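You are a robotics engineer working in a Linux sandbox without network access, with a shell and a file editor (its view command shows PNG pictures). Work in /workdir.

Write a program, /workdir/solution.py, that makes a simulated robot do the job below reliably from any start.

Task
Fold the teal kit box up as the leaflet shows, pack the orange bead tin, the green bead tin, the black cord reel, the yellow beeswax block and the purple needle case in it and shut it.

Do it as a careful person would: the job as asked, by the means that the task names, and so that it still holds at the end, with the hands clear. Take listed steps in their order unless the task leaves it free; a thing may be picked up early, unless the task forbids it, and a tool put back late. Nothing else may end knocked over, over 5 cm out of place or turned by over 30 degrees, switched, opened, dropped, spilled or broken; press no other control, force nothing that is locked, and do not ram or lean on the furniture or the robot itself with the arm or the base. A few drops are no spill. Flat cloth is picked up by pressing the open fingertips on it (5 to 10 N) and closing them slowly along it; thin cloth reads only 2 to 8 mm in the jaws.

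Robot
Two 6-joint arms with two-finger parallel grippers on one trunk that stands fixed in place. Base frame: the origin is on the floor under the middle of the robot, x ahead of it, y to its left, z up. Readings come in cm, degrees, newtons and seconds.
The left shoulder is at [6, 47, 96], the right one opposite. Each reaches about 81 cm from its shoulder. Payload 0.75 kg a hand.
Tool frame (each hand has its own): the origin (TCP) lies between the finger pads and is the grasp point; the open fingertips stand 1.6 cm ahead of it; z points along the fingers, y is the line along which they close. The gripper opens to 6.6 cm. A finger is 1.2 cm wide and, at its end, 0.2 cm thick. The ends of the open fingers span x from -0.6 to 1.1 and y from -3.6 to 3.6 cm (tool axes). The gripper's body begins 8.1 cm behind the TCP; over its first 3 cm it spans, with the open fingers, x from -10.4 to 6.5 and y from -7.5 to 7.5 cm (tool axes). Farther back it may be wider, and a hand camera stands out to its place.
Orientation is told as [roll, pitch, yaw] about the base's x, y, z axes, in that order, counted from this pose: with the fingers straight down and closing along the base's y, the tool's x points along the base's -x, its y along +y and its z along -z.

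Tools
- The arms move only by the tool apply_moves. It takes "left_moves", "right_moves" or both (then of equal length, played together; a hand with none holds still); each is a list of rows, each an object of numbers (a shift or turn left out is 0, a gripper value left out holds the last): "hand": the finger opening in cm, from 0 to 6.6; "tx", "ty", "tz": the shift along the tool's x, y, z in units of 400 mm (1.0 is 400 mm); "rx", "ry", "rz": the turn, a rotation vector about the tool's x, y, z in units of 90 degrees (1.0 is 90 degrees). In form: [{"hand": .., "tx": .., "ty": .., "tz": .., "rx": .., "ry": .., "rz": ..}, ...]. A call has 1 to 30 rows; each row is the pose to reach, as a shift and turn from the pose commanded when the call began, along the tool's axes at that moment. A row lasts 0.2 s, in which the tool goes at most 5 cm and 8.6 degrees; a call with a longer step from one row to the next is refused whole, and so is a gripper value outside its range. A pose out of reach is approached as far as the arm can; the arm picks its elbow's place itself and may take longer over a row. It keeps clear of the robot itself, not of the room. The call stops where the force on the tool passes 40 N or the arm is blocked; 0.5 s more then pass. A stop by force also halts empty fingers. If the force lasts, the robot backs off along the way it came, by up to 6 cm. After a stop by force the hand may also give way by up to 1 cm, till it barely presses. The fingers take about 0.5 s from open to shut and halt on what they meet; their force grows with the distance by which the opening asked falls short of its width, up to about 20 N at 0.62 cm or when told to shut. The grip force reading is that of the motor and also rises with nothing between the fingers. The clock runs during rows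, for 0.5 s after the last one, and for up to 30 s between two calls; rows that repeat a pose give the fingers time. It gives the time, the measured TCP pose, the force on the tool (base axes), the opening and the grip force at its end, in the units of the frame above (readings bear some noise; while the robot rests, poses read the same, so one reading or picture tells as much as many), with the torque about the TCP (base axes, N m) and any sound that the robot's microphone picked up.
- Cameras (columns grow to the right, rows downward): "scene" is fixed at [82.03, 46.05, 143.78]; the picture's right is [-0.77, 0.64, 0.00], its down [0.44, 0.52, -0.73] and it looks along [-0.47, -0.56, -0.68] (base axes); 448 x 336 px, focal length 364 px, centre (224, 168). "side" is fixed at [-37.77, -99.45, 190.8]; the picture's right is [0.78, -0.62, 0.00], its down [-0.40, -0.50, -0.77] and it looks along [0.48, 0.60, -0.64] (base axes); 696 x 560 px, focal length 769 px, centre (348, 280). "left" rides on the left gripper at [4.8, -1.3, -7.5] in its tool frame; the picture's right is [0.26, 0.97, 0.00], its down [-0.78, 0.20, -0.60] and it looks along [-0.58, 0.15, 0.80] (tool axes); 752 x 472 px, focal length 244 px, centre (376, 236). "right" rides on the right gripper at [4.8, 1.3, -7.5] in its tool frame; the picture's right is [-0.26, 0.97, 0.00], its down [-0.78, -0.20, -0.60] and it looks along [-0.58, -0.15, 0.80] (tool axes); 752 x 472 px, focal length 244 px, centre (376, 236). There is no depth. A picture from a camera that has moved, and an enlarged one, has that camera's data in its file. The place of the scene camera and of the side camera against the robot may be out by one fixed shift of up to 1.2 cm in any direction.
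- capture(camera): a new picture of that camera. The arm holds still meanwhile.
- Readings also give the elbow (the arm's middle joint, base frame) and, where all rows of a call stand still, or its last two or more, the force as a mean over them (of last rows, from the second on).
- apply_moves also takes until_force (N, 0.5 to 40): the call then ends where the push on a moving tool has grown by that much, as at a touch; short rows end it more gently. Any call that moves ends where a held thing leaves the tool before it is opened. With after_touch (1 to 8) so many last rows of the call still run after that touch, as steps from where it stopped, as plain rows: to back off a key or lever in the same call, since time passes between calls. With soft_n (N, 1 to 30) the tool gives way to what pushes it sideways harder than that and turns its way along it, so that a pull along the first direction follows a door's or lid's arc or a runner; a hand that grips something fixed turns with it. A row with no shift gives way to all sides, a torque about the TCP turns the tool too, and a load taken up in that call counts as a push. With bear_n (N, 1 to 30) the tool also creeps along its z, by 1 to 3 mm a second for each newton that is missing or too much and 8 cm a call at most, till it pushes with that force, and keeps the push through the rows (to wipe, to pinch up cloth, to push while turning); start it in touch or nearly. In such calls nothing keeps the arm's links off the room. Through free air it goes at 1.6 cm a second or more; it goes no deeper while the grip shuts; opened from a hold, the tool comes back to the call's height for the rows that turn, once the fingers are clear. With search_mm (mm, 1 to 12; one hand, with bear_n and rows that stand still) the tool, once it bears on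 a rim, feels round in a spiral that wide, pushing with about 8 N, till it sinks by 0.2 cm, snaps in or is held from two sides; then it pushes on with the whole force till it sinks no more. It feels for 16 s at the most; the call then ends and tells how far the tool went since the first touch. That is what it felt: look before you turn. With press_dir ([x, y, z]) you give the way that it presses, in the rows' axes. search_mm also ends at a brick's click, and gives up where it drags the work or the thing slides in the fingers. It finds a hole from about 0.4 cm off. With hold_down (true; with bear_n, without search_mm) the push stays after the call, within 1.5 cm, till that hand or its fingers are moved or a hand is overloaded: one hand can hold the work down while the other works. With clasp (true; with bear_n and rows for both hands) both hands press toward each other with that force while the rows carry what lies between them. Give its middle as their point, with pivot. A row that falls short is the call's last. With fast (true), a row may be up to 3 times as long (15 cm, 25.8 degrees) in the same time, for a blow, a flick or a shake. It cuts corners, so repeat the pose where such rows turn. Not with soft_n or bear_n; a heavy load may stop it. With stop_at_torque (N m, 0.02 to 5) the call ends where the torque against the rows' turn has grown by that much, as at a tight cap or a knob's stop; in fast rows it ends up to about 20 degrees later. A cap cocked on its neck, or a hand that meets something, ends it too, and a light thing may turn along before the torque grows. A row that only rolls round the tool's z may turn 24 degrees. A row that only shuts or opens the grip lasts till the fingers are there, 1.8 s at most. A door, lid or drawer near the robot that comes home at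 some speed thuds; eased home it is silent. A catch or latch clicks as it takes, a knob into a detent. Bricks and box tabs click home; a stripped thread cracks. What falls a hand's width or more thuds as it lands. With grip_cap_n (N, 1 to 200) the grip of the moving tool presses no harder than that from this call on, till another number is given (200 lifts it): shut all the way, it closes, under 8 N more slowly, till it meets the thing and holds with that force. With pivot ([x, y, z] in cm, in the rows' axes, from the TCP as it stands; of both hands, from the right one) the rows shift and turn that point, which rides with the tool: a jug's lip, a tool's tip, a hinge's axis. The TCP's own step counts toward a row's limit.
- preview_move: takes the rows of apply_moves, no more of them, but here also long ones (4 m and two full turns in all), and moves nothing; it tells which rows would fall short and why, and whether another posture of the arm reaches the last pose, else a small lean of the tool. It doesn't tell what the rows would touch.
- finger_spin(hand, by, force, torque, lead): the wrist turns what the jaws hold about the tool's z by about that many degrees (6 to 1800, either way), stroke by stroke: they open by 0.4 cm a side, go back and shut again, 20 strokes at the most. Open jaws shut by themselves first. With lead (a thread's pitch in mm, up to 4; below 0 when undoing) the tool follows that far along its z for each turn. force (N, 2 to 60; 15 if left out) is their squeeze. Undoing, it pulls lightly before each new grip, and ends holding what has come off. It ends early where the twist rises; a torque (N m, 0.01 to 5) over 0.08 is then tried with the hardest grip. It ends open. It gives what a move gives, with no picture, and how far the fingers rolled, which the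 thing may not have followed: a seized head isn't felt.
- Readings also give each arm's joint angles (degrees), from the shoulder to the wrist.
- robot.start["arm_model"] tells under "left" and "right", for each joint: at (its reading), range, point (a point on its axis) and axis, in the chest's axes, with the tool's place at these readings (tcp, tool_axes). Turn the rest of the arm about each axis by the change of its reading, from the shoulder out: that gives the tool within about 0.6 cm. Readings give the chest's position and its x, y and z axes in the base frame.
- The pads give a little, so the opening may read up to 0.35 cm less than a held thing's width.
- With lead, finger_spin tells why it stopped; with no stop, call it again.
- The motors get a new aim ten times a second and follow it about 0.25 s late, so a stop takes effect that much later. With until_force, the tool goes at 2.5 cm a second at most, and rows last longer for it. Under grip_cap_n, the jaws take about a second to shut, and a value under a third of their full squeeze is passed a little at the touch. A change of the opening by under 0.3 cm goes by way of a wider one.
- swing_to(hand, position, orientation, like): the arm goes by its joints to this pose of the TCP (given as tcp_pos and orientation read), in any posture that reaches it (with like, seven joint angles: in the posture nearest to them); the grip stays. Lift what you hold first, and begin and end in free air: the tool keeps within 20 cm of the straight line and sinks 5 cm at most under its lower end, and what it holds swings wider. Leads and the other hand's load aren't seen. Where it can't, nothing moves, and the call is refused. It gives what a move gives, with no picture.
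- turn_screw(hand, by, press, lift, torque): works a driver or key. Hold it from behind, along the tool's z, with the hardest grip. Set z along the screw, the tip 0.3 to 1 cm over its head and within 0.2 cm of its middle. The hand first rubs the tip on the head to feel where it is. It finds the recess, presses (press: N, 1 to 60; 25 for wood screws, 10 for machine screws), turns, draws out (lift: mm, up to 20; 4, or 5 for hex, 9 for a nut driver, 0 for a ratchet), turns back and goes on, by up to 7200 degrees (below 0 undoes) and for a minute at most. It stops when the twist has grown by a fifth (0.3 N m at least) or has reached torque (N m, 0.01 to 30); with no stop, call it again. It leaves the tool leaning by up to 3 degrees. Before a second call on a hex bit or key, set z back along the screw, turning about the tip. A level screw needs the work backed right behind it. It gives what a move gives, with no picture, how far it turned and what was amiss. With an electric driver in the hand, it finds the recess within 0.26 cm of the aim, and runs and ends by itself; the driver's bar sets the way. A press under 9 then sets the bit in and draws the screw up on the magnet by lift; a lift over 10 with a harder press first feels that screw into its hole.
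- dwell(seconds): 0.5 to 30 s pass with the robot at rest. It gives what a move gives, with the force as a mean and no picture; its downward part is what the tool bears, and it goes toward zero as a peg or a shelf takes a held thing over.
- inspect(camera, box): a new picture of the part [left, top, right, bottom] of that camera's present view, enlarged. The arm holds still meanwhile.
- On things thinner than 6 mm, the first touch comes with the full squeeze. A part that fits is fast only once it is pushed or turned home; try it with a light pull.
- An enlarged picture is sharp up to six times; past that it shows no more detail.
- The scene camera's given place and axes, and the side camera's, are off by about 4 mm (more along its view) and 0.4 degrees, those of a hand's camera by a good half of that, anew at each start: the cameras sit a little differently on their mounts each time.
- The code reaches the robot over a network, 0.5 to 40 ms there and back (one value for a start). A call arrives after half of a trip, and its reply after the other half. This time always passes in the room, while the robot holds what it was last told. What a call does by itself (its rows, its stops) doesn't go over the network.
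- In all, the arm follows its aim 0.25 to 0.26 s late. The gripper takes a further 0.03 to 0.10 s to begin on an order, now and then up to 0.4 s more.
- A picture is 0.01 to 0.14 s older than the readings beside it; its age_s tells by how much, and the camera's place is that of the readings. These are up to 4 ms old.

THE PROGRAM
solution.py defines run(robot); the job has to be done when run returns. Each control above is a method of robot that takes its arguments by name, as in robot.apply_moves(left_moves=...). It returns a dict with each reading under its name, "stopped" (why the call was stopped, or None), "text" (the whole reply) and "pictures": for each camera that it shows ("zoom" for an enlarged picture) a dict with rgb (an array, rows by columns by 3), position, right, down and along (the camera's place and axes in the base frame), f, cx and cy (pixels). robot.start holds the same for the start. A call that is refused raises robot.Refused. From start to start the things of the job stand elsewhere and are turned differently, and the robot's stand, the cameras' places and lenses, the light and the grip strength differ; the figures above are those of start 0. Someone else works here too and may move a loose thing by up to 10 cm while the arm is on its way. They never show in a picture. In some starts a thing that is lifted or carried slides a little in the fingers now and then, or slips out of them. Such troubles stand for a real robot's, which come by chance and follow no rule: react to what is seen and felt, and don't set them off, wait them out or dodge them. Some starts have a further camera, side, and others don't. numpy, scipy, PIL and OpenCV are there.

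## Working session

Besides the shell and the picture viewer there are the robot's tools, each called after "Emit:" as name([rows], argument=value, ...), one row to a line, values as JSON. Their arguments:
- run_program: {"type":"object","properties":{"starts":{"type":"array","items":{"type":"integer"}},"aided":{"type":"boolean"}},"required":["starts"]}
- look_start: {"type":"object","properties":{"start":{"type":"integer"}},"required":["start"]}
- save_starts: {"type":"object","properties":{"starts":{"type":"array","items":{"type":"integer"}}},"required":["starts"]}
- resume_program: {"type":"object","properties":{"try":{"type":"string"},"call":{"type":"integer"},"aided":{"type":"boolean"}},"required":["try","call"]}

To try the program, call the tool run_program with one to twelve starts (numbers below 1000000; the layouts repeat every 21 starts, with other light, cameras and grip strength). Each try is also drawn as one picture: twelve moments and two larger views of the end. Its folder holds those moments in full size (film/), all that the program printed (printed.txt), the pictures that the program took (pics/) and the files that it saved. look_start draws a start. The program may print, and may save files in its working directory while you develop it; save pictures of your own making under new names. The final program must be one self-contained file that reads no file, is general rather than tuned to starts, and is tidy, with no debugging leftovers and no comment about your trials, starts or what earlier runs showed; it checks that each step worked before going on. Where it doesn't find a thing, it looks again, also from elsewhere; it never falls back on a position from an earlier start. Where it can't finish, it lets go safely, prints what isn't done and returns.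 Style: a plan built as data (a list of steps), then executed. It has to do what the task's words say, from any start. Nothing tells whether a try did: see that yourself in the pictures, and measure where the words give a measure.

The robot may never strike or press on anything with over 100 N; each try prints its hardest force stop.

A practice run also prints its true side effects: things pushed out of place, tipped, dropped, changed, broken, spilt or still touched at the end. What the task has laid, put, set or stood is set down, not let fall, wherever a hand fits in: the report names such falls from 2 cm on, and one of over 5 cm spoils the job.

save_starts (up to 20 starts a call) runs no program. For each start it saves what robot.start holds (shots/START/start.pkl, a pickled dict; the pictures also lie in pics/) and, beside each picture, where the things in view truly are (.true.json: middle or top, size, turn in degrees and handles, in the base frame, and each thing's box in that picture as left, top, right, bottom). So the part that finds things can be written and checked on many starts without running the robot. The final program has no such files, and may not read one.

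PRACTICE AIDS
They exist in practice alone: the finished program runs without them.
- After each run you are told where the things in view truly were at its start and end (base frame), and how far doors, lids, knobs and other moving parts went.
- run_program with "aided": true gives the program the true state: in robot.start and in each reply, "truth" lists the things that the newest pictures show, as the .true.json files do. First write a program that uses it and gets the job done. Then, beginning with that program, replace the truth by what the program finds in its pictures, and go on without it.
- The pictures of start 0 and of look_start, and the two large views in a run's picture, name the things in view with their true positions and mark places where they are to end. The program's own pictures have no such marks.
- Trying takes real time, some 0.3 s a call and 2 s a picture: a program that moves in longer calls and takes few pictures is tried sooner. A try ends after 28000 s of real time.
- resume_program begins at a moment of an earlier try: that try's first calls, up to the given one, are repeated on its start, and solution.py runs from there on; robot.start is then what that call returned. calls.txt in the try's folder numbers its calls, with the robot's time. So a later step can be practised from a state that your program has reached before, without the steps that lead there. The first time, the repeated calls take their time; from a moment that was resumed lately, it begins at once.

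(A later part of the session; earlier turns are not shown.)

Emit:
run_program(starts=[35,43,38,46,47,48,49,50,51,52], aided=true)

```text
start 35: the program ran to its end; ended at 1486 s after 913 calls; force stops 4, the hardest at 40 N; side effects: none; picture: runs/101_start35/film.png
truly, at the start (base frame, cm): teal kit box middle [34.4, 11.7, 74.1], turned -104.0 degrees; orange bead tin middle [36.0, -17.4, 75.0], turned -5.0 degrees; teal kit box inside top [34.6, 11.6, 74.3], turned -104.0 degrees; green bead tin middle [54.9, -18.4, 75.0], turned 14.0 degrees; black cord reel middle [27.7, -5.8, 75.1], turned -71.0 degrees; yellow beeswax block middle [27.3, -20.0, 74.9], turned 158.0 degrees; purple needle case middle [47.8, -20.7, 74.8], turned 73.0 degrees; teal kit box front wall middle [26.1, 13.7, 74.1], turned to -0.0 degrees (shut 90.0, open 0.0); teal kit box back wall middle [42.8, 9.6, 74.1], turned to -0.0 degrees (shut 90.0, open 0.0); teal kit box wall top middle [23.7, 14.3, 74.1], turned to -0.0 degrees (shut 90.0, open 0.0); teal kit box right side middle [31.9, 1.1, 74.1], turned to 0.0 degrees (shut 90.0, open 0.0); teal kit box left side middle [37.0, 22.2, 74.1], turned to 0.0 degrees (shut 90.0, open 0.0); teal kit box inner wall middle [21.3, 14.8, 74.1], turned to 0.0 degrees (shut 90.0, open 0.0); teal kit box right front ear middle [23.4, 3.2, 74.1], turned to -0.0 degrees (shut 90.0, open 0.0); teal kit box left front ear middle [28.4, 24.2, 74.1], turned to -0.0 degrees (shut 90.0, open 0.0); teal kit box right back ear middle [40.2, -0.8, 74.1], turned to 0.0 degrees (shut 90.0, open 0.0)
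truly, at the end (base frame, cm): teal kit box middle [35.5, 13.8, 74.1], turned -11.0 degrees; orange bead tin middle [32.0, 16.8, 75.3], turned -10.0 degrees; teal kit box inside top [35.5, 14.0, 74.3], turned -11.0 degrees; green bead tin middle [39.8, 14.8, 75.3], turned 8.0 degrees; black cord reel middle [36.0, 16.0, 75.4], turned -77.0 degrees; yellow beeswax block middle [31.3, 12.7, 75.2], turned 169.0 degrees; purple needle case middle [38.3, 11.0, 75.1], turned 169.0 degrees; teal kit box right back ear middle [42.8, 18.5, 76.3], turned to 91.6 degrees (shut 90.0, open 0.0); teal kit box back wall middle [36.8, 20.2, 76.3], turned to 87.5 degrees (shut 90.0, open 0.0); teal kit box right lid wing middle [43.5, 12.7, 76.6], turned to 96.2 degrees (shut 90.0, open 0.0); teal kit box lid middle [35.6, 14.5, 78.2], turned to 95.0 degrees (shut 90.0, open 0.0); teal kit box right side middle [44.0, 12.1, 76.3], turned to 89.9 degrees (shut 90.0, open 0.0); teal kit box left back ear middle [30.6, 20.9, 76.3], turned to 91.6 degrees (shut 90.0, open 0.0); teal kit box wall top middle [34.3, 7.8, 78.4], turned to 93.3 degrees (shut 90.0, open 0.0); teal kit box right front ear middle [40.1, 6.7, 76.3], turned to 89.5 degrees (shut 90.0, open 0.0); teal kit box lid flap middle [34.5, 8.6, 76.2], turned to 84.6 degrees (shut 90.0, open 0.0)
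truly, parts that move: teal kit box front wall turns from 90 (shut) to 0 (open) degrees: -0 at the start, -1.9 to 93.2 on the way, 89.3 at the end; teal kit box back wall turns from 90 (shut) to 0 (open) degrees: -0 at the start, -0.4 to 87.5 on the way, 87.5 at the end; teal kit box wall top turns from 90 (shut) to 0 (open) degrees: -0 at the start, -0 to 117.4 on the way, 93.3 at the end; teal kit box right side turns from 90 (shut) to 0 (open) degrees: 0 at the start, 0 to 139.7 on the way, 89.9 at the end; teal kit box left side turns from 90 (shut) to 0 (open) degrees: 0 at the start, 0 to 146.7 on the way, 89.7 at the end; teal kit box inner wall turns from 90 (shut) to 0 (open) degrees: 0 at the start, -4.3 to 108.9 on the way, 85.7 at the end; teal kit box right front ear turns from 90 (shut) to 0 (open) degrees: -0 at the start, -11.6 to 140.7 on the way, 89.5 at the end; teal kit box left front ear turns from 90 (shut) to 0 (open) degrees: -0 at the start, -27.9 to 140.6 on the way, 89.5 at the end
LS18 LS67 ! LS74 LS83 ! RS21 RS21 RS18 RS20 RS67 RS74 RS82 RF78 LF78 LB75 RB82 WT8 ! WT19 WT34 WT60 FW37 ! IW25 IW96 ! LB59 LB104 RB103 LW27 LW33 LW68 LW98 RW28 RW69 RW95 FL13 FL65 BW31 yellow+ purple- purple+ orange+ green+ black+ LID94 | calls 913 t 1486 real 1182 cpu 45

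start 43: the program ran to its end; ended at 1350 s after 835 calls; force stops 0; side effects: none; picture: runs/101_start43/film.png
truly, at the start (base frame, cm): teal kit box middle [31.9, 10.4, 74.1], turned -104.0 degrees; orange bead tin middle [30.4, -9.5, 75.0], turned -111.0 degrees; teal kit box inside top [32.1, 10.3, 74.3], turned -104.0 degrees; green bead tin middle [55.3, -7.1, 75.0], turned -37.0 degrees; black cord reel middle [32.1, -19.2, 75.1], turned 147.0 degrees; yellow beeswax block middle [44.5, -14.8, 74.9], turned 66.0 degrees; purple needle case middle [53.3, -18.5, 74.8], turned -16.0 degrees; teal kit box right back ear middle [37.7, -2.1, 74.1], turned to 0.0 degrees (shut 90.0, open 0.0); teal kit box right lid wing middle [46.1, -3.1, 74.1], turned to 0.0 degrees (shut 90.0, open 0.0); teal kit box right side middle [29.4, -0.2, 74.1], turned to 0.0 degrees (shut 90.0, open 0.0); teal kit box front wall middle [23.6, 12.4, 74.1], turned to -0.0 degrees (shut 90.0, open 0.0); teal kit box wall top middle [21.2, 12.9, 74.1], turned to -0.0 degrees (shut 90.0, open 0.0); teal kit box right front ear middle [20.9, 1.9, 74.1], turned to -0.0 degrees (shut 90.0, open 0.0); teal kit box inner wall middle [18.8, 13.5, 74.1], turned to -0.0 degrees (shut 90.0, open 0.0); teal kit box back wall middle [40.3, 8.3, 74.1], turned to -0.0 degrees (shut 90.0, open 0.0); teal kit box left side middle [34.5, 20.9, 74.1], turned to 0.0 degrees (shut 90.0, open 0.0)
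truly, at the end (base frame, cm): teal kit box middle [35.2, 14.3, 74.1], turned -2.0 degrees; orange bead tin middle [30.6, 16.6, 75.3], turned -153.0 degrees; teal kit box inside top [35.2, 14.5, 74.3], turned -2.0 degrees; green bead tin middle [39.7, 15.7, 75.3], turned -44.0 degrees; black cord reel middle [34.9, 16.9, 75.4], turned 168.0 degrees; yellow beeswax block middle [31.3, 12.2, 75.2], turned -2.0 degrees; purple needle case middle [38.0, 12.2, 75.1], turned -2.0 degrees; teal kit box lid middle [35.2, 15.0, 78.1], turned to 95.6 degrees (shut 90.0, open 0.0); teal kit box wall top middle [35.0, 8.2, 78.5], turned to 86.2 degrees (shut 90.0, open 0.0); teal kit box left lid wing middle [27.2, 15.1, 76.5], turned to 98.6 degrees (shut 90.0, open 0.0); teal kit box left side middle [26.5, 14.6, 76.3], turned to 89.9 degrees (shut 90.0, open 0.0); teal kit box left front ear middle [29.0, 8.4, 76.3], turned to 89.5 degrees (shut 90.0, open 0.0); teal kit box inner wall middle [35.0, 8.6, 76.4], turned to 92.8 degrees (shut 90.0, open 0.0); teal kit box lid flap middle [35.0, 9.0, 76.1], turned to 84.0 degrees (shut 90.0, open 0.0); teal kit box front wall middle [35.0, 7.9, 76.3], turned to 89.3 degrees (shut 90.0, open 0.0); teal kit box left back ear middle [29.2, 20.5, 76.3], turned to 92.2 degrees (shut 90.0, open 0.0)
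truly, parts that move: teal kit box right back ear turns from 90 (shut) to 0 (open) degrees: 0 at the start, -34.6 to 172 on the way, 92.6 at the end; teal kit box right lid wing turns from 90 (shut) to 0 (open) degrees: 0 at the start, 0 to 172 on the way, 96.2 at the end; teal kit box right side turns from 90 (shut) to 0 (open) degrees: 0 at the start, 0 to 148 on the way, 91.3 at the end; teal kit box front wall turns from 90 (shut) to 0 (open) degrees: -0 at the start, -0.3 to 92.5 on the way, 89.3 at the end; teal kit box wall top turns from 90 (shut) to 0 (open) degrees: -0 at the start, -0 to 119.3 on the way, 86.2 at the end; teal kit box right front ear turns from 90 (shut) to 0 (open) degrees: -0 at the start, -34.7 to 138.8 on the way, 89.6 at the end; teal kit box inner wall turns from 90 (shut) to 0 (open) degrees: -0 at the start, -5 to 108.3 on the way, 92.8 at the end; teal kit box back wall turns from 90 (shut) to 0 (open) degrees: -0 at the start, -0.4 to 87.6 on the way, 87.6 at the end
LS29 LS68 LS83 RS28 RS68 RS80 RS88 LF78 RF88 LB79 RB79 WT2 WT16 WT22 WT38 WT58 FW34 IW96 LB103 RB103 LW38 LW66 LW99 RW39 RW68 RW96 FL29 FL67 BW40 yellow- yellow+ purple- purple+ orange+ green- green+ black- black+ LID91 | calls 835 t 1350 real 1065 cpu 40

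start 38: the program ran to its end; ended at 1291 s after 778 calls; force stops 1, the hardest at 47 N; side effects: none; picture: runs/101_start38/film.png
truly, at the start (base frame, cm): teal kit box middle [36.7, 18.8, 74.1], turned -72.0 degrees; orange bead tin middle [35.0, 0.7, 75.0], turned -65.0 degrees; teal kit box inside top [36.9, 18.8, 74.3], turned -72.0 degrees; green bead tin middle [55.7, 1.8, 75.0], turned 150.0 degrees; black cord reel middle [38.3, -9.7, 75.1], turned 60.0 degrees; yellow beeswax block middle [28.9, -7.4, 74.9], turned 60.0 degrees; purple needle case middle [48.2, -5.2, 74.8], turned 25.0 degrees; teal kit box back wall middle [44.9, 21.4, 74.1], turned to -0.0 degrees (shut 90.0, open 0.0); teal kit box front wall middle [28.5, 16.2, 74.1], turned to -0.0 degrees (shut 90.0, open 0.0); teal kit box left side middle [33.4, 29.1, 74.1], turned to 0.0 degrees (shut 90.0, open 0.0); teal kit box wall top middle [26.2, 15.4, 74.1], turned to -0.0 degrees (shut 90.0, open 0.0); teal kit box right side middle [40.0, 8.5, 74.1], turned to 0.0 degrees (shut 90.0, open 0.0); teal kit box right front ear middle [31.6, 5.8, 74.1], turned to -0.0 degrees (shut 90.0, open 0.0); teal kit box left back ear middle [41.5, 31.7, 74.1], turned to 0.0 degrees (shut 90.0, open 0.0); teal kit box left front ear middle [25.0, 26.4, 74.1], turned to -0.0 degrees (shut 90.0, open 0.0); teal kit box inner wall middle [23.8, 14.7, 74.1], turned to 0.0 degrees (shut 90.0, open 0.0)
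truly, at the end (base frame, cm): teal kit box middle [34.2, 13.6, 74.1], turned -8.0 degrees; orange bead tin middle [29.5, 16.8, 75.3], turned -43.0 degrees; teal kit box inside top [34.2, 13.8, 74.3], turned -8.0 degrees; green bead tin middle [38.4, 14.6, 75.3], turned -91.0 degrees; black cord reel middle [34.3, 16.4, 75.4], turned 110.0 degrees; yellow beeswax block middle [30.0, 12.4, 75.2], turned 170.0 degrees; purple needle case middle [36.3, 11.5, 75.1], turned -8.0 degrees; teal kit box right back ear middle [41.1, 18.6, 76.3], turned to 94.8 degrees (shut 90.0, open 0.0); teal kit box right lid wing middle [42.1, 12.9, 76.8], turned to 99.2 degrees (shut 90.0, open 0.0); teal kit box back wall middle [35.1, 20.0, 76.3], turned to 87.7 degrees (shut 90.0, open 0.0); teal kit box lid middle [34.3, 14.3, 78.4], turned to 92.7 degrees (shut 90.0, open 0.0); teal kit box right side middle [42.7, 12.4, 76.3], turned to 90.4 degrees (shut 90.0, open 0.0); teal kit box left back ear middle [28.8, 20.3, 76.3], turned to 94.5 degrees (shut 90.0, open 0.0); teal kit box right front ear middle [39.2, 6.8, 76.3], turned to 89.6 degrees (shut 90.0, open 0.0); teal kit box wall top middle [33.3, 7.6, 78.4], turned to 94.9 degrees (shut 90.0, open 0.0); teal kit box lid flap middle [33.4, 8.4, 76.6], turned to 86.9 degrees (shut 90.0, open 0.0)
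truly, parts that move: teal kit box back wall turns from 90 (shut) to 0 (open) degrees: -0 at the start, -0.4 to 87.7 on the way, 87.7 at the end; teal kit box front wall turns from 90 (shut) to 0 (open) degrees: -0 at the start, -0.2 to 93.5 on the way, 89.4 at the end; teal kit box left side turns from 90 (shut) to 0 (open) degrees: 0 at the start, 0 to 146.9 on the way, 90.1 at the end; teal kit box wall top turns from 90 (shut) to 0 (open) degrees: -0 at the start, -0 to 116.7 on the way, 94.9 at the end; teal kit box right side turns from 90 (shut) to 0 (open) degrees: 0 at the start, 0 to 140.9 on the way, 90.4 at the end; teal kit box right front ear turns from 90 (shut) to 0 (open) degrees: -0 at the start, -15 to 138 on the way, 89.6 at the end; teal kit box left back ear turns from 90 (shut) to 0 (open) degrees: 0 at the start, -28.8 to 172 on the way, 94.5 at the end; teal kit box left front ear turns from 90 (shut) to 0 (open) degrees: -0 at the start, -28.8 to 143.7 on the way, 89.5 at the end
! LS23 LS68 LS85 RS26 RS69 RS79 RS80 LF80 RF77 LB79 RB76 WT-4 WT9 WT22 WT61 FW26 IW96 LB103 RB103 LW32 LW68 LW95 RW37 RW69 RW101 FL31 FL66 BW38 yellow+ purple- purple+ orange+ green+ black+ LID90 | calls 778 t 1291 real 1085 cpu 36

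start 46: the program ran to its end; ended at 1590 s after 968 calls; force stops 0; side effects: none; picture: runs/101_start46/film.png
truly, at the start (base frame, cm): teal kit box middle [38.5, 36.5, 74.1], turned -134.0 degrees; orange bead tin middle [29.8, 1.5, 75.0], turned 157.0 degrees; teal kit box inside top [38.6, 36.4, 74.3], turned -134.0 degrees; green bead tin middle [28.3, 9.5, 75.0], turned -92.0 degrees; black cord reel middle [48.3, -4.1, 75.1], turned -46.0 degrees; yellow beeswax block middle [39.0, 2.7, 74.9], turned 6.0 degrees; purple needle case middle [55.3, -0.4, 74.8], turned -23.0 degrees; teal kit box back wall middle [44.7, 30.6, 74.1], turned to -0.0 degrees (shut 90.0, open 0.0); teal kit box front wall middle [32.4, 42.5, 74.1], turned to -0.0 degrees (shut 90.0, open 0.0); teal kit box left side middle [46.0, 44.3, 74.1], turned to 0.0 degrees (shut 90.0, open 0.0); teal kit box right side middle [31.0, 28.8, 74.1], turned to 0.0 degrees (shut 90.0, open 0.0); teal kit box wall top middle [30.6, 44.2, 74.1], turned to -0.0 degrees (shut 90.0, open 0.0); teal kit box left back ear middle [52.1, 38.4, 74.1], turned to 0.0 degrees (shut 90.0, open 0.0); teal kit box left front ear middle [39.7, 50.4, 74.1], turned to -0.0 degrees (shut 90.0, open 0.0); teal kit box right back ear middle [37.1, 22.9, 74.1], turned to 0.0 degrees (shut 90.0, open 0.0); teal kit box inner wall middle [28.8, 45.9, 74.1], turned to -0.0 degrees (shut 90.0, open 0.0)
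truly, at the end (base frame, cm): teal kit box middle [33.7, 15.9, 74.1], turned 1.0 degrees; orange bead tin middle [29.8, 18.6, 75.3], turned 163.0 degrees; teal kit box inside top [33.7, 16.0, 74.3], turned 1.0 degrees; green bead tin middle [38.5, 18.4, 75.3], turned -96.0 degrees; black cord reel middle [33.7, 18.4, 75.4], turned 1.0 degrees; yellow beeswax block middle [30.5, 13.9, 75.2], turned 179.0 degrees; purple needle case middle [36.7, 13.8, 75.1], turned 0.0 degrees; teal kit box lid middle [33.7, 16.5, 78.2], turned to 94.9 degrees (shut 90.0, open 0.0); teal kit box wall top middle [33.8, 9.8, 78.4], turned to 95.0 degrees (shut 90.0, open 0.0); teal kit box left lid wing middle [25.8, 16.3, 76.6], turned to 98.4 degrees (shut 90.0, open 0.0); teal kit box left side middle [25.1, 15.8, 76.3], turned to 89.8 degrees (shut 90.0, open 0.0); teal kit box lid flap middle [33.8, 10.6, 76.3], turned to 84.7 degrees (shut 90.0, open 0.0); teal kit box left front ear middle [27.9, 9.7, 76.3], turned to 89.5 degrees (shut 90.0, open 0.0); teal kit box inner wall middle [33.8, 10.1, 76.3], turned to 84.1 degrees (shut 90.0, open 0.0); teal kit box front wall middle [33.8, 9.4, 76.3], turned to 89.4 degrees (shut 90.0, open 0.0); teal kit box left back ear middle [27.5, 21.8, 76.3], turned to 90.9 degrees (shut 90.0, open 0.0)
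truly, parts that move: teal kit box back wall turns from 90 (shut) to 0 (open) degrees: -0 at the start, -0.6 to 87.4 on the way, 87.4 at the end; teal kit box front wall turns from 90 (shut) to 0 (open) degrees: -0 at the start, -0.2 to 94.2 on the way, 89.4 at the end; teal kit box left side turns from 90 (shut) to 0 (open) degrees: 0 at the start, 0 to 141.4 on the way, 89.8 at the end; teal kit box right side turns from 90 (shut) to 0 (open) degrees: 0 at the start, 0 to 147.1 on the way, 91.5 at the end; teal kit box wall top turns from 90 (shut) to 0 (open) degrees: -0 at the start, -0 to 110.3 on the way, 95 at the end; teal kit box left back ear turns from 90 (shut) to 0 (open) degrees: 0 at the start, -16.1 to 172 on the way, 90.9 at the end; teal kit box left front ear turns from 90 (shut) to 0 (open) degrees: -0 at the start, -16.1 to 143.2 on the way, 89.5 at the end; teal kit box right back ear turns from 90 (shut) to 0 (open) degrees: 0 at the start, -30.3 to 172 on the way, 92 at the end
RS26 RS68 RS79 RS87 LS27 LS67 LS63 LS81 LF78 RF78 LB75 RB84 WT-3 WT-1 WT-4 WT-4 WT6 WT21 WT53 FW32 ! IW46 IW96 LB104 RB105 LW36 LW68 LW99 RW39 RW67 RW98 FL40 FL69 BW37 yellow+ purple+ orange+ green+ black+ ! bent+ LID28 LID92 | calls 968 t 1590 real 1263 cpu 42

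start 47: the program ran to its end; ended at 1465 s after 884 calls; force stops 1, the hardest at 44 N; side effects: none; picture: runs/101_start47/film.png
truly, at the start (base frame, cm): teal kit box middle [32.5, 8.8, 74.1], turned -62.0 degrees; orange bead tin middle [37.0, -17.2, 75.0], turned -82.0 degrees; teal kit box inside top [32.7, 8.9, 74.3], turned -62.0 degrees; green bead tin middle [37.1, -9.6, 75.0], turned 110.0 degrees; black cord reel middle [29.6, -15.2, 75.1], turned -127.0 degrees; yellow beeswax block middle [43.7, -10.1, 74.9], turned -125.0 degrees; purple needle case middle [52.0, -6.6, 74.8], turned 171.0 degrees; teal kit box front wall middle [25.0, 4.7, 74.1], turned to -0.0 degrees (shut 90.0, open 0.0); teal kit box wall top middle [22.8, 3.5, 74.1], turned to -0.0 degrees (shut 90.0, open 0.0); teal kit box inner wall middle [20.7, 2.4, 74.1], turned to -0.0 degrees (shut 90.0, open 0.0); teal kit box right front ear middle [30.0, -4.9, 74.1], turned to -0.0 degrees (shut 90.0, open 0.0); teal kit box right side middle [37.7, -0.7, 74.1], turned to 0.0 degrees (shut 90.0, open 0.0); teal kit box left front ear middle [19.7, 14.1, 74.1], turned to -0.0 degrees (shut 90.0, open 0.0); teal kit box left side middle [27.4, 18.3, 74.1], turned to 0.0 degrees (shut 90.0, open 0.0); teal kit box back wall middle [40.1, 12.9, 74.1], turned to -0.0 degrees (shut 90.0, open 0.0); teal kit box right back ear middle [45.2, 3.4, 74.1], turned to 0.0 degrees (shut 90.0, open 0.0)
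truly, at the end (base frame, cm): teal kit box middle [38.4, 15.7, 74.1], turned -11.0 degrees; orange bead tin middle [34.6, 16.8, 75.3], turned 55.0 degrees; teal kit box inside top [38.4, 15.9, 74.3], turned -11.0 degrees; green bead tin middle [42.5, 15.4, 75.3], turned 117.0 degrees; black cord reel middle [38.8, 17.8, 75.4], turned 123.0 degrees; yellow beeswax block middle [34.3, 13.4, 75.2], turned -11.0 degrees; purple needle case middle [41.1, 12.8, 75.1], turned 169.0 degrees; teal kit box back wall middle [39.7, 22.1, 76.3], turned to 87.5 degrees (shut 90.0, open 0.0); teal kit box left back ear middle [33.5, 22.8, 76.3], turned to 91.9 degrees (shut 90.0, open 0.0); teal kit box lid middle [38.5, 16.4, 78.1], turned to 95.4 degrees (shut 90.0, open 0.0); teal kit box right back ear middle [45.6, 20.4, 76.3], turned to 92.3 degrees (shut 90.0, open 0.0); teal kit box left lid wing middle [30.7, 17.7, 76.6], turned to 99.1 degrees (shut 90.0, open 0.0); teal kit box right lid wing middle [46.4, 14.6, 76.6], turned to 96.9 degrees (shut 90.0, open 0.0); teal kit box left side middle [29.9, 17.4, 76.3], turned to 89.8 degrees (shut 90.0, open 0.0); teal kit box right side middle [46.9, 14.0, 76.3], turned to 90.8 degrees (shut 90.0, open 0.0); teal kit box wall top middle [37.2, 9.7, 78.4], turned to 94.8 degrees (shut 90.0, open 0.0)
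truly, parts that move: teal kit box front wall turns from 90 (shut) to 0 (open) degrees: -0 at the start, -0.2 to 92.6 on the way, 89.4 at the end; teal kit box wall top turns from 90 (shut) to 0 (open) degrees: -0 at the start, -0.3 to 111.8 on the way, 94.8 at the end; teal kit box inner wall turns from 90 (shut) to 0 (open) degrees: -0 at the start, -4 to 109.1 on the way, 84.3 at the end; teal kit box right front ear turns from 90 (shut) to 0 (open) degrees: -0 at the start, -39.1 to 142.4 on the way, 89.6 at the end; teal kit box right side turns from 90 (shut) to 0 (open) degrees: 0 at the start, 0 to 149 on the way, 90.8 at the end; teal kit box left front ear turns from 90 (shut) to 0 (open) degrees: -0 at the start, -15.6 to 139.4 on the way, 89.5 at the end; teal kit box left side turns from 90 (shut) to 0 (open) degrees: 0 at the start, -0.1 to 141.4 on the way, 89.8 at the end; teal kit box back wall turns from 90 (shut) to 0 (open) degrees: -0 at the start, -0.4 to 87.5 on the way, 87.5 at the end
! LS-1 LS22 LS69 LS78 LS82 RS22 RS68 RS79 RS89 LF77 RF78 LB80 RB81 WT-6 WT-6 WT-6 WT-0 WT13 WT27 WT61 FW27 IW96 LB104 LW30 LW69 LW101 RW31 RW68 RW88 RB104 FL34 FL68 BW38 yellow- yellow+ ! purple- purple- purple+ orange+ green+ black+ LID92 | calls 884 t 1465 real 1163 cpu 41

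start 48: the program ran to its end; ended at 2031 s after 1381 calls; force stops 4, the hardest at 47 N; side effects: none; picture: runs/101_start48/film.png
truly, at the start (base frame, cm): teal kit box middle [31.4, 16.9, 74.1], turned -77.0 degrees; orange bead tin middle [27.1, -2.7, 75.0], turned 76.0 degrees; teal kit box inside top [31.5, 17.0, 74.3], turned -77.0 degrees; green bead tin middle [58.4, -7.2, 75.0], turned -66.0 degrees; black cord reel middle [35.0, -1.8, 75.1], turned 1.0 degrees; yellow beeswax block middle [49.3, 0.8, 74.9], turned -68.0 degrees; purple needle case middle [49.7, -5.7, 74.8], turned -168.0 degrees; teal kit box back wall middle [39.7, 18.9, 74.1], turned to -0.0 degrees (shut 90.0, open 0.0); teal kit box left back ear middle [37.2, 29.4, 74.1], turned to 0.0 degrees (shut 90.0, open 0.0); teal kit box left lid wing middle [45.6, 30.4, 74.1], turned to 0.0 degrees (shut 90.0, open 0.0); teal kit box lid middle [47.6, 20.8, 74.1], turned to -0.0 degrees (shut 90.0, open 0.0); teal kit box left side middle [28.9, 27.4, 74.1], turned to 0.0 degrees (shut 90.0, open 0.0); teal kit box lid flap middle [55.0, 22.5, 74.1], turned to 0.0 degrees (shut 90.0, open 0.0); teal kit box right lid wing middle [50.1, 11.3, 74.1], turned to 0.0 degrees (shut 90.0, open 0.0); teal kit box right back ear middle [42.2, 8.4, 74.1], turned to 0.0 degrees (shut 90.0, open 0.0); teal kit box right side middle [33.9, 6.4, 74.1], turned to 0.0 degrees (shut 90.0, open 0.0)
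truly, at the end (base frame, cm): teal kit box middle [30.9, 10.8, 74.1], turned -9.0 degrees; orange bead tin middle [26.7, 13.9, 75.3], turned 88.0 degrees; teal kit box inside top [31.0, 11.0, 74.3], turned -9.0 degrees; green bead tin middle [35.1, 11.6, 75.3], turned -18.0 degrees; black cord reel middle [31.1, 13.2, 75.4], turned -58.0 degrees; yellow beeswax block middle [26.7, 10.0, 75.2], turned 170.0 degrees; purple needle case middle [32.9, 8.5, 75.1], turned 170.0 degrees; teal kit box lid flap middle [33.8, 29.4, 86.0], turned to 54.2 degrees (shut 90.0, open 0.0); teal kit box right lid wing middle [40.9, 23.0, 82.0], turned to 97.2 degrees (shut 90.0, open 0.0); teal kit box lid middle [33.1, 25.0, 80.6], turned to -0.2 degrees (shut 90.0, open 0.0); teal kit box left lid wing middle [25.1, 25.4, 82.0], turned to 98.9 degrees (shut 90.0, open 0.0); red warp roller middle [47.6, 54.0, 77.0], turned -90.0 degrees; teal kit box right back ear middle [38.0, 15.3, 76.3], turned to 102.4 degrees (shut 90.0, open 0.0); teal kit box back wall middle [32.2, 18.8, 75.5], turned to 39.3 degrees (shut 90.0, open 0.0); brass thumb nut middle [57.7, 54.3, 75.4], turned 90.0 degrees; teal kit box right side middle [39.5, 9.5, 76.3], turned to 89.6 degrees (shut 90.0, open 0.0)
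truly, parts that move: teal kit box back wall turns from 90 (shut) to 0 (open) degrees: -0 at the start, -0.4 to 41.6 on the way, 39.3 at the end; teal kit box left back ear turns from 90 (shut) to 0 (open) degrees: 0 at the start, -27.6 to 172 on the way, 90.6 at the end; teal kit box left lid wing turns from 90 (shut) to 0 (open) degrees: 0 at the start, 0 to 172 on the way, 98.9 at the end; teal kit box lid turns from 90 (shut) to 0 (open) degrees: -0 at the start, -0.4 to 11.1 on the way, -0.2 at the end; teal kit box left side turns from 90 (shut) to 0 (open) degrees: 0 at the start, 0 to 145.7 on the way, 89 at the end; teal kit box lid flap turns from 90 (shut) to 0 (open) degrees: 0 at the start, 0 to 132.2 on the way, 54.2 at the end; teal kit box right lid wing turns from 90 (shut) to 0 (open) degrees: 0 at the start, 0 to 172 on the way, 97.2 at the end; teal kit box right back ear turns from 90 (shut) to 0 (open) degrees: 0 at the start, -20.4 to 172 on the way, 102.4 at the end
! RS24 RS40 RS68 RS82 ! LS-0 ! LS0 LS22 LS68 LS83 LF78 RF76 LB80 RB75 WT1 WT14 WT30 WT60 FW29 ! IW24 IW96 RB103 LW34 LW67 LW99 ! RW8 RW37 RW68 RW97 FL28 FL66 LB103 BW41 yellow+ purple- purple+ orange+ ! green- green+ black+ ! LID2 ! LID1 ! LID1 ! LID2 ! LID2 ! LID2 TROUBLE the lid doesn't stay as it should | calls 1381 t 2031 real 1468 cpu 116

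start 49: the program ran to its end; ended at 1426 s after 841 calls; force stops 1, the hardest at 41 N; side effects: none; picture: runs/101_start49/film.png
truly, at the start (base frame, cm): teal kit box middle [50.3, 28.5, 74.1], turned 75.0 degrees; orange bead tin middle [44.3, 11.1, 75.0], turned -147.0 degrees; teal kit box inside top [50.1, 28.6, 74.3], turned 75.0 degrees; green bead tin middle [57.3, -2.7, 75.0], turned 27.0 degrees; black cord reel middle [39.3, 1.6, 75.1], turned -9.0 degrees; yellow beeswax block middle [42.0, -4.3, 74.9], turned -70.0 degrees; purple needle case middle [29.5, 1.1, 74.8], turned -76.0 degrees; teal kit box left back ear middle [39.3, 20.3, 74.1], turned to 0.0 degrees (shut 90.0, open 0.0); teal kit box left lid wing middle [31.5, 23.4, 74.1], turned to 0.0 degrees (shut 90.0, open 0.0); teal kit box back wall middle [42.0, 30.7, 74.1], turned to -0.0 degrees (shut 90.0, open 0.0); teal kit box lid middle [34.2, 32.8, 74.1], turned to 0.0 degrees (shut 90.0, open 0.0); teal kit box left side middle [47.5, 18.1, 74.1], turned to 0.0 degrees (shut 90.0, open 0.0); teal kit box lid flap middle [26.9, 34.7, 74.1], turned to 0.0 degrees (shut 90.0, open 0.0); teal kit box left front ear middle [56.0, 15.8, 74.1], turned to 0.0 degrees (shut 90.0, open 0.0); teal kit box right lid wing middle [36.5, 42.3, 74.1], turned to 0.0 degrees (shut 90.0, open 0.0); teal kit box right back ear middle [44.8, 41.1, 74.1], turned to 0.0 degrees (shut 90.0, open 0.0)
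truly, at the end (base frame, cm): teal kit box middle [38.8, 15.8, 74.1], turned -10.0 degrees; orange bead tin middle [34.7, 18.8, 75.3], turned -58.0 degrees; teal kit box inside top [38.9, 16.0, 74.3], turned -10.0 degrees; green bead tin middle [42.9, 16.3, 75.3], turned 60.0 degrees; black cord reel middle [39.1, 18.2, 75.4], turned 26.0 degrees; yellow beeswax block middle [34.5, 14.6, 75.2], turned -10.0 degrees; purple needle case middle [40.3, 13.3, 75.1], turned 170.0 degrees; teal kit box back wall middle [40.0, 22.3, 76.3], turned to 87.3 degrees (shut 90.0, open 0.0); teal kit box lid middle [39.0, 16.5, 78.3], turned to 94.1 degrees (shut 90.0, open 0.0); teal kit box right back ear middle [46.0, 20.7, 76.2], turned to 91.0 degrees (shut 90.0, open 0.0); teal kit box left back ear middle [33.8, 22.9, 76.3], turned to 89.4 degrees (shut 90.0, open 0.0); teal kit box right lid wing middle [46.8, 14.9, 76.7], turned to 96.9 degrees (shut 90.0, open 0.0); teal kit box left lid wing middle [31.1, 17.7, 76.7], turned to 99.1 degrees (shut 90.0, open 0.0); teal kit box right side middle [47.3, 14.3, 76.3], turned to 91.0 degrees (shut 90.0, open 0.0); teal kit box left side middle [30.3, 17.4, 76.3], turned to 89.7 degrees (shut 90.0, open 0.0); teal kit box wall top middle [37.8, 9.8, 78.4], turned to 91.2 degrees (shut 90.0, open 0.0)
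truly, parts that move: teal kit box left back ear turns from 90 (shut) to 0 (open) degrees: 0 at the start, -21.2 to 172 on the way, 89.4 at the end; teal kit box left lid wing turns from 90 (shut) to 0 (open) degrees: 0 at the start, 0 to 172 on the way, 99.1 at the end; teal kit box back wall turns from 90 (shut) to 0 (open) degrees: -0 at the start, -0.2 to 87.3 on the way, 87.3 at the end; teal kit box lid turns from 90 (shut) to 0 (open) degrees: 0 at the start, -0.5 to 95.7 on the way, 94.1 at the end; teal kit box left side turns from 90 (shut) to 0 (open) degrees: 0 at the start, 0 to 143.5 on the way, 89.7 at the end; teal kit box lid flap turns from 90 (shut) to 0 (open) degrees: 0 at the start, 0 to 140.2 on the way, 85.4 at the end; teal kit box left front ear turns from 90 (shut) to 0 (open) degrees: 0 at the start, -21.1 to 145 on the way, 89.5 at the end; teal kit box right lid wing turns from 90 (shut) to 0 (open) degrees: 0 at the start, 0 to 172 on the way, 96.9 at the end
LS25 LS68 LS82 RS30 RS68 RS65 RS84 LF81 ! RF79 LB79 RB78 WT-3 WT-1 WT7 WT25 WT57 FW30 IW96 LB103 RB105 LW40 LW68 LW99 RW35 RW68 RW97 FL35 FL68 BW37 yellow+ purple+ ! orange- orange+ green+ black+ LID91 | calls 841 t 1426 real 1174 cpu 38

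start 50: the program ran to its end; ended at 1626 s after 1026 calls; force stops 1, the hardest at 50 N; side effects: none; picture: runs/101_start50/film.png
truly, at the start (base frame, cm): teal kit box middle [44.7, 16.5, 74.1], turned -168.0 degrees; orange bead tin middle [41.9, -20.4, 75.0], turned -39.0 degrees; teal kit box inside top [44.7, 16.4, 74.3], turned -168.0 degrees; green bead tin middle [35.8, -13.6, 75.0], turned 60.0 degrees; black cord reel middle [48.5, -15.3, 75.1], turned 62.0 degrees; yellow beeswax block middle [28.3, -16.6, 74.9], turned 92.0 degrees; purple needle case middle [55.7, -14.9, 74.8], turned -139.0 degrees; teal kit box right back ear middle [36.0, 5.9, 74.1], turned to 0.0 degrees (shut 90.0, open 0.0); teal kit box right side middle [34.1, 14.2, 74.1], turned to 0.0 degrees (shut 90.0, open 0.0); teal kit box right lid wing middle [38.8, -2.1, 74.1], turned to 0.0 degrees (shut 90.0, open 0.0); teal kit box right front ear middle [32.3, 22.8, 74.1], turned to -0.0 degrees (shut 90.0, open 0.0); teal kit box back wall middle [46.5, 8.2, 74.1], turned to -0.0 degrees (shut 90.0, open 0.0); teal kit box lid middle [48.3, 0.3, 74.1], turned to 0.0 degrees (shut 90.0, open 0.0); teal kit box lid flap middle [49.9, -7.1, 74.1], turned to 0.0 degrees (shut 90.0, open 0.0); teal kit box front wall middle [42.9, 24.9, 74.1], turned to -0.0 degrees (shut 90.0, open 0.0); teal kit box wall top middle [42.3, 27.3, 74.1], turned to 0.0 degrees (shut 90.0, open 0.0)
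truly, at the end (base frame, cm): teal kit box middle [34.2, 13.6, 74.1], turned 5.0 degrees; orange bead tin middle [30.2, 14.6, 75.3], turned -7.0 degrees; teal kit box inside top [34.2, 13.8, 74.3], turned 5.0 degrees; green bead tin middle [39.5, 15.5, 75.3], turned 91.0 degrees; black cord reel middle [34.6, 16.3, 75.4], turned 145.0 degrees; yellow beeswax block middle [30.9, 11.3, 75.2], turned -174.0 degrees; purple needle case middle [37.7, 11.9, 75.1], turned 179.0 degrees; teal kit box lid flap middle [33.8, 19.4, 89.4], turned to 76.1 degrees (shut 90.0, open 0.0); teal kit box right lid wing middle [41.7, 20.9, 83.4], turned to 95.8 degrees (shut 90.0, open 0.0); teal kit box lid middle [33.6, 21.9, 83.4], turned to 46.1 degrees (shut 90.0, open 0.0); teal kit box right back ear middle [40.0, 19.6, 76.2], turned to 103.2 degrees (shut 90.0, open 0.0); teal kit box left lid wing middle [25.7, 19.7, 83.4], turned to 96.1 degrees (shut 90.0, open 0.0); red warp roller middle [47.6, 44.0, 77.0], turned -90.0 degrees; teal kit box back wall middle [33.6, 21.3, 75.8], turned to 51.5 degrees (shut 90.0, open 0.0); teal kit box right side middle [42.8, 14.3, 76.3], turned to 91.8 degrees (shut 90.0, open 0.0); teal kit box left back ear middle [27.6, 18.6, 76.2], turned to 103.1 degrees (shut 90.0, open 0.0)
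truly, parts that move: teal kit box right back ear turns from 90 (shut) to 0 (open) degrees: 0 at the start, -27.9 to 172 on the way, 103.2 at the end; teal kit box right side turns from 90 (shut) to 0 (open) degrees: 0 at the start, 0 to 146.6 on the way, 91.8 at the end; teal kit box right lid wing turns from 90 (shut) to 0 (open) degrees: 0 at the start, 0 to 172 on the way, 95.8 at the end; teal kit box right front ear turns from 90 (shut) to 0 (open) degrees: -0 at the start, -27.9 to 142.3 on the way, 89.6 at the end; teal kit box back wall turns from 90 (shut) to 0 (open) degrees: -0 at the start, -0.4 to 85.4 on the way, 51.5 at the end; teal kit box lid turns from 90 (shut) to 0 (open) degrees: 0 at the start, -0.6 to 94.6 on the way, 46.1 at the end; teal kit box lid flap turns from 90 (shut) to 0 (open) degrees: 0 at the start, 0 to 156.8 on the way, 76.1 at the end; teal kit box front wall turns from 90 (shut) to 0 (open) degrees: -0 at the start, -2.4 to 93.8 on the way, 89.4 at the end
RS20 RS68 RS84 LS22 LS44 LS68 LS80 LS82 LF73 RF79 LB74 RB81 WT4 WT17 WT39 WT63 FW28 IW96 LB103 RB104 LW35 LW68 LW100 RW34 RW68 RW98 FL29 FL66 BW34 yellow+ purple+ orange+ green+ black- black+ LID77 ! bent+ LID39 ! bent+ LID37 ! LID47 ! LID47 ! LID47 TROUBLE the lid doesn't stay as it should | calls 1026 t 1626 real 1310 cpu 45

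start 51: the program ran to its end; ended at 1388 s after 793 calls; force stops 0; side effects: none; picture: runs/101_start51/film.png
truly, at the start (base frame, cm): teal kit box middle [37.9, 7.4, 74.1], turned -82.0 degrees; orange bead tin middle [39.0, -19.6, 75.0], turned 92.0 degrees; teal kit box inside top [38.1, 7.4, 74.3], turned -82.0 degrees; green bead tin middle [28.4, -14.0, 75.0], turned 93.0 degrees; black cord reel middle [47.0, -20.6, 75.1], turned -157.0 degrees; yellow beeswax block middle [52.5, -11.2, 74.9], turned -32.0 degrees; purple needle case middle [38.2, -11.8, 74.8], turned -72.0 degrees; teal kit box front wall middle [29.4, 6.2, 74.1], turned to -0.0 degrees (shut 90.0, open 0.0); teal kit box left side middle [36.4, 18.1, 74.1], turned to 0.0 degrees (shut 90.0, open 0.0); teal kit box left front ear middle [27.7, 16.9, 74.1], turned to -0.0 degrees (shut 90.0, open 0.0); teal kit box wall top middle [27.0, 5.8, 74.1], turned to -0.0 degrees (shut 90.0, open 0.0); teal kit box inner wall middle [24.5, 5.5, 74.1], turned to 0.0 degrees (shut 90.0, open 0.0); teal kit box back wall middle [46.4, 8.6, 74.1], turned to -0.0 degrees (shut 90.0, open 0.0); teal kit box left back ear middle [44.9, 19.2, 74.1], turned to 0.0 degrees (shut 90.0, open 0.0); teal kit box right side middle [39.4, -3.3, 74.1], turned to 0.0 degrees (shut 90.0, open 0.0); teal kit box right front ear middle [30.7, -4.5, 74.1], turned to -0.0 degrees (shut 90.0, open 0.0)
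truly, at the end (base frame, cm): teal kit box middle [33.3, 12.5, 74.1], turned 2.0 degrees; orange bead tin middle [28.6, 12.9, 75.3], turned 87.0 degrees; teal kit box inside top [33.2, 12.7, 74.3], turned 2.0 degrees; green bead tin middle [37.0, 14.4, 75.3], turned 68.0 degrees; black cord reel middle [32.7, 14.9, 75.4], turned -172.0 degrees; yellow beeswax block middle [29.3, 9.6, 75.2], turned 5.0 degrees; purple needle case middle [36.1, 10.2, 75.1], turned 2.0 degrees; teal kit box lid middle [33.2, 13.2, 78.2], turned to 95.4 degrees (shut 90.0, open 0.0); teal kit box wall top middle [33.5, 6.4, 78.5], turned to 88.4 degrees (shut 90.0, open 0.0); teal kit box left lid wing middle [25.3, 12.7, 76.6], turned to 98.7 degrees (shut 90.0, open 0.0); teal kit box left side middle [24.6, 12.2, 76.3], turned to 89.8 degrees (shut 90.0, open 0.0); teal kit box inner wall middle [33.5, 6.8, 76.4], turned to 90.6 degrees (shut 90.0, open 0.0); teal kit box left front ear middle [27.5, 6.2, 76.3], turned to 89.5 degrees (shut 90.0, open 0.0); teal kit box lid flap middle [33.4, 7.3, 76.1], turned to 84.2 degrees (shut 90.0, open 0.0); teal kit box front wall middle [33.5, 6.1, 76.3], turned to 89.3 degrees (shut 90.0, open 0.0); teal kit box left back ear middle [26.8, 18.3, 76.3], turned to 91.9 degrees (shut 90.0, open 0.0)
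truly, parts that move: teal kit box front wall turns from 90 (shut) to 0 (open) degrees: -0 at the start, -0.2 to 92.7 on the way, 89.3 at the end; teal kit box left side turns from 90 (shut) to 0 (open) degrees: 0 at the start, 0 to 147.9 on the way, 89.8 at the end; teal kit box left front ear turns from 90 (shut) to 0 (open) degrees: -0 at the start, -34.2 to 141.6 on the way, 89.5 at the end; teal kit box wall top turns from 90 (shut) to 0 (open) degrees: -0 at the start, -0.2 to 115.6 on the way, 88.4 at the end; teal kit box inner wall turns from 90 (shut) to 0 (open) degrees: 0 at the start, -4.9 to 108.2 on the way, 90.6 at the end; teal kit box back wall turns from 90 (shut) to 0 (open) degrees: -0 at the start, -0.5 to 87.5 on the way, 87.5 at the end; teal kit box left back ear turns from 90 (shut) to 0 (open) degrees: 0 at the start, -34.1 to 172 on the way, 91.9 at the end; teal kit box right side turns from 90 (shut) to 0 (open) degrees: 0 at the start, 0 to 144.9 on the way, 91.4 at the end
LS27 LS67 LS85 RS25 RS68 RS78 RS77 RS86 LF79 RF79 LB79 RB80 WT1 WT-0 WT1 WT11 WT29 WT60 FW30 IW96 LB103 RB103 LW40 LW67 LW99 RW42 RW68 RW99 FL29 FL67 BW38 yellow- yellow+ purple+ orange+ green+ black- black+ LID92 | calls 793 t 1388 real 1157 cpu 41

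start 52: the program ran to its end; ended at 1291 s after 754 calls; force stops 2, the hardest at 53 N; side effects: none; picture: runs/101_start52/film.png
truly, at the start (base frame, cm): teal kit box middle [42.7, 25.4, 74.1], turned -87.0 degrees; orange bead tin middle [45.3, -0.5, 75.0], turned 97.0 degrees; teal kit box inside top [42.9, 25.4, 74.3], turned -87.0 degrees; green bead tin middle [40.0, 7.4, 75.0], turned -156.0 degrees; black cord reel middle [32.9, 2.1, 75.1], turned 39.0 degrees; yellow beeswax block middle [53.4, 5.7, 74.9], turned 90.0 degrees; purple needle case middle [60.7, 4.1, 74.8], turned 29.0 degrees; teal kit box left side middle [42.2, 36.2, 74.1], turned to 0.0 degrees (shut 90.0, open 0.0); teal kit box back wall middle [51.3, 25.9, 74.1], turned to -0.0 degrees (shut 90.0, open 0.0); teal kit box left back ear middle [50.7, 36.6, 74.1], turned to 0.0 degrees (shut 90.0, open 0.0); teal kit box front wall middle [34.2, 25.0, 74.1], turned to -0.0 degrees (shut 90.0, open 0.0); teal kit box left front ear middle [33.4, 35.8, 74.1], turned to -0.0 degrees (shut 90.0, open 0.0); teal kit box lid middle [59.4, 26.3, 74.1], turned to -0.0 degrees (shut 90.0, open 0.0); teal kit box left lid wing middle [59.1, 36.0, 74.1], turned to 0.0 degrees (shut 90.0, open 0.0); teal kit box wall top middle [31.7, 24.9, 74.1], turned to -0.0 degrees (shut 90.0, open 0.0); teal kit box right side middle [43.3, 14.6, 74.1], turned to 0.0 degrees (shut 90.0, open 0.0)
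truly, at the end (base frame, cm): teal kit box middle [32.9, 13.1, 74.1], turned -9.0 degrees; orange bead tin middle [28.9, 16.4, 75.3], turned 87.0 degrees; teal kit box inside top [32.9, 13.3, 74.3], turned -9.0 degrees; green bead tin middle [37.3, 14.0, 75.3], turned -127.0 degrees; black cord reel middle [33.2, 15.8, 75.4], turned 101.0 degrees; yellow beeswax block middle [28.9, 11.9, 75.2], turned -9.0 degrees; purple needle case middle [36.0, 10.6, 75.1], turned -9.0 degrees; teal kit box right back ear middle [39.9, 18.1, 76.2], turned to 92.8 degrees (shut 90.0, open 0.0); teal kit box right lid wing middle [40.9, 12.4, 76.6], turned to 98.8 degrees (shut 90.0, open 0.0); teal kit box back wall middle [33.9, 19.6, 76.3], turned to 87.6 degrees (shut 90.0, open 0.0); teal kit box right side middle [41.4, 11.9, 76.3], turned to 91.3 degrees (shut 90.0, open 0.0); teal kit box lid middle [33.0, 13.8, 78.1], turned to 95.4 degrees (shut 90.0, open 0.0); teal kit box left back ear middle [27.6, 20.0, 76.3], turned to 92.2 degrees (shut 90.0, open 0.0); teal kit box right front ear middle [37.8, 6.2, 76.2], turned to 89.6 degrees (shut 90.0, open 0.0); teal kit box wall top middle [32.0, 7.1, 78.5], turned to 88.3 degrees (shut 90.0, open 0.0); teal kit box lid flap middle [32.1, 7.9, 76.1], turned to 84.2 degrees (shut 90.0, open 0.0)
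truly, parts that move: teal kit box left side turns from 90 (shut) to 0 (open) degrees: 0 at the start, -0.1 to 146.7 on the way, 89.8 at the end; teal kit box back wall turns from 90 (shut) to 0 (open) degrees: -0 at the start, -0.4 to 87.6 on the way, 87.6 at the end; teal kit box left back ear turns from 90 (shut) to 0 (open) degrees: 0 at the start, -28 to 172 on the way, 92.2 at the end; teal kit box front wall turns from 90 (shut) to 0 (open) degrees: -0 at the start, -0.1 to 93.1 on the way, 89.3 at the end; teal kit box left front ear turns from 90 (shut) to 0 (open) degrees: -0 at the start, -28 to 143.1 on the way, 89.5 at the end; teal kit box lid turns from 90 (shut) to 0 (open) degrees: -0 at the start, -0.4 to 95.4 on the way, 95.4 at the end; teal kit box left lid wing turns from 90 (shut) to 0 (open) degrees: 0 at the start, 0 to 172 on the way, 99.4 at the end; teal kit box wall top turns from 90 (shut) to 0 (open) degrees: -0 at the start, -0 to 113.3 on the way, 88.3 at the end
LS22 LS68 LS84 ! RS27 RS68 RS82 LF79 RF75 LB76 RB76 WT13 WT31 WT56 FW31 IW96 LB103 RB103 LW36 LW68 LW99 RW36 RW69 RW100 ! FL-0 FL31 FL68 BW39 yellow+ purple- purple+ orange+ green+ black+ LID90 | calls 754 t 1291 real 1071 cpu 32
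```

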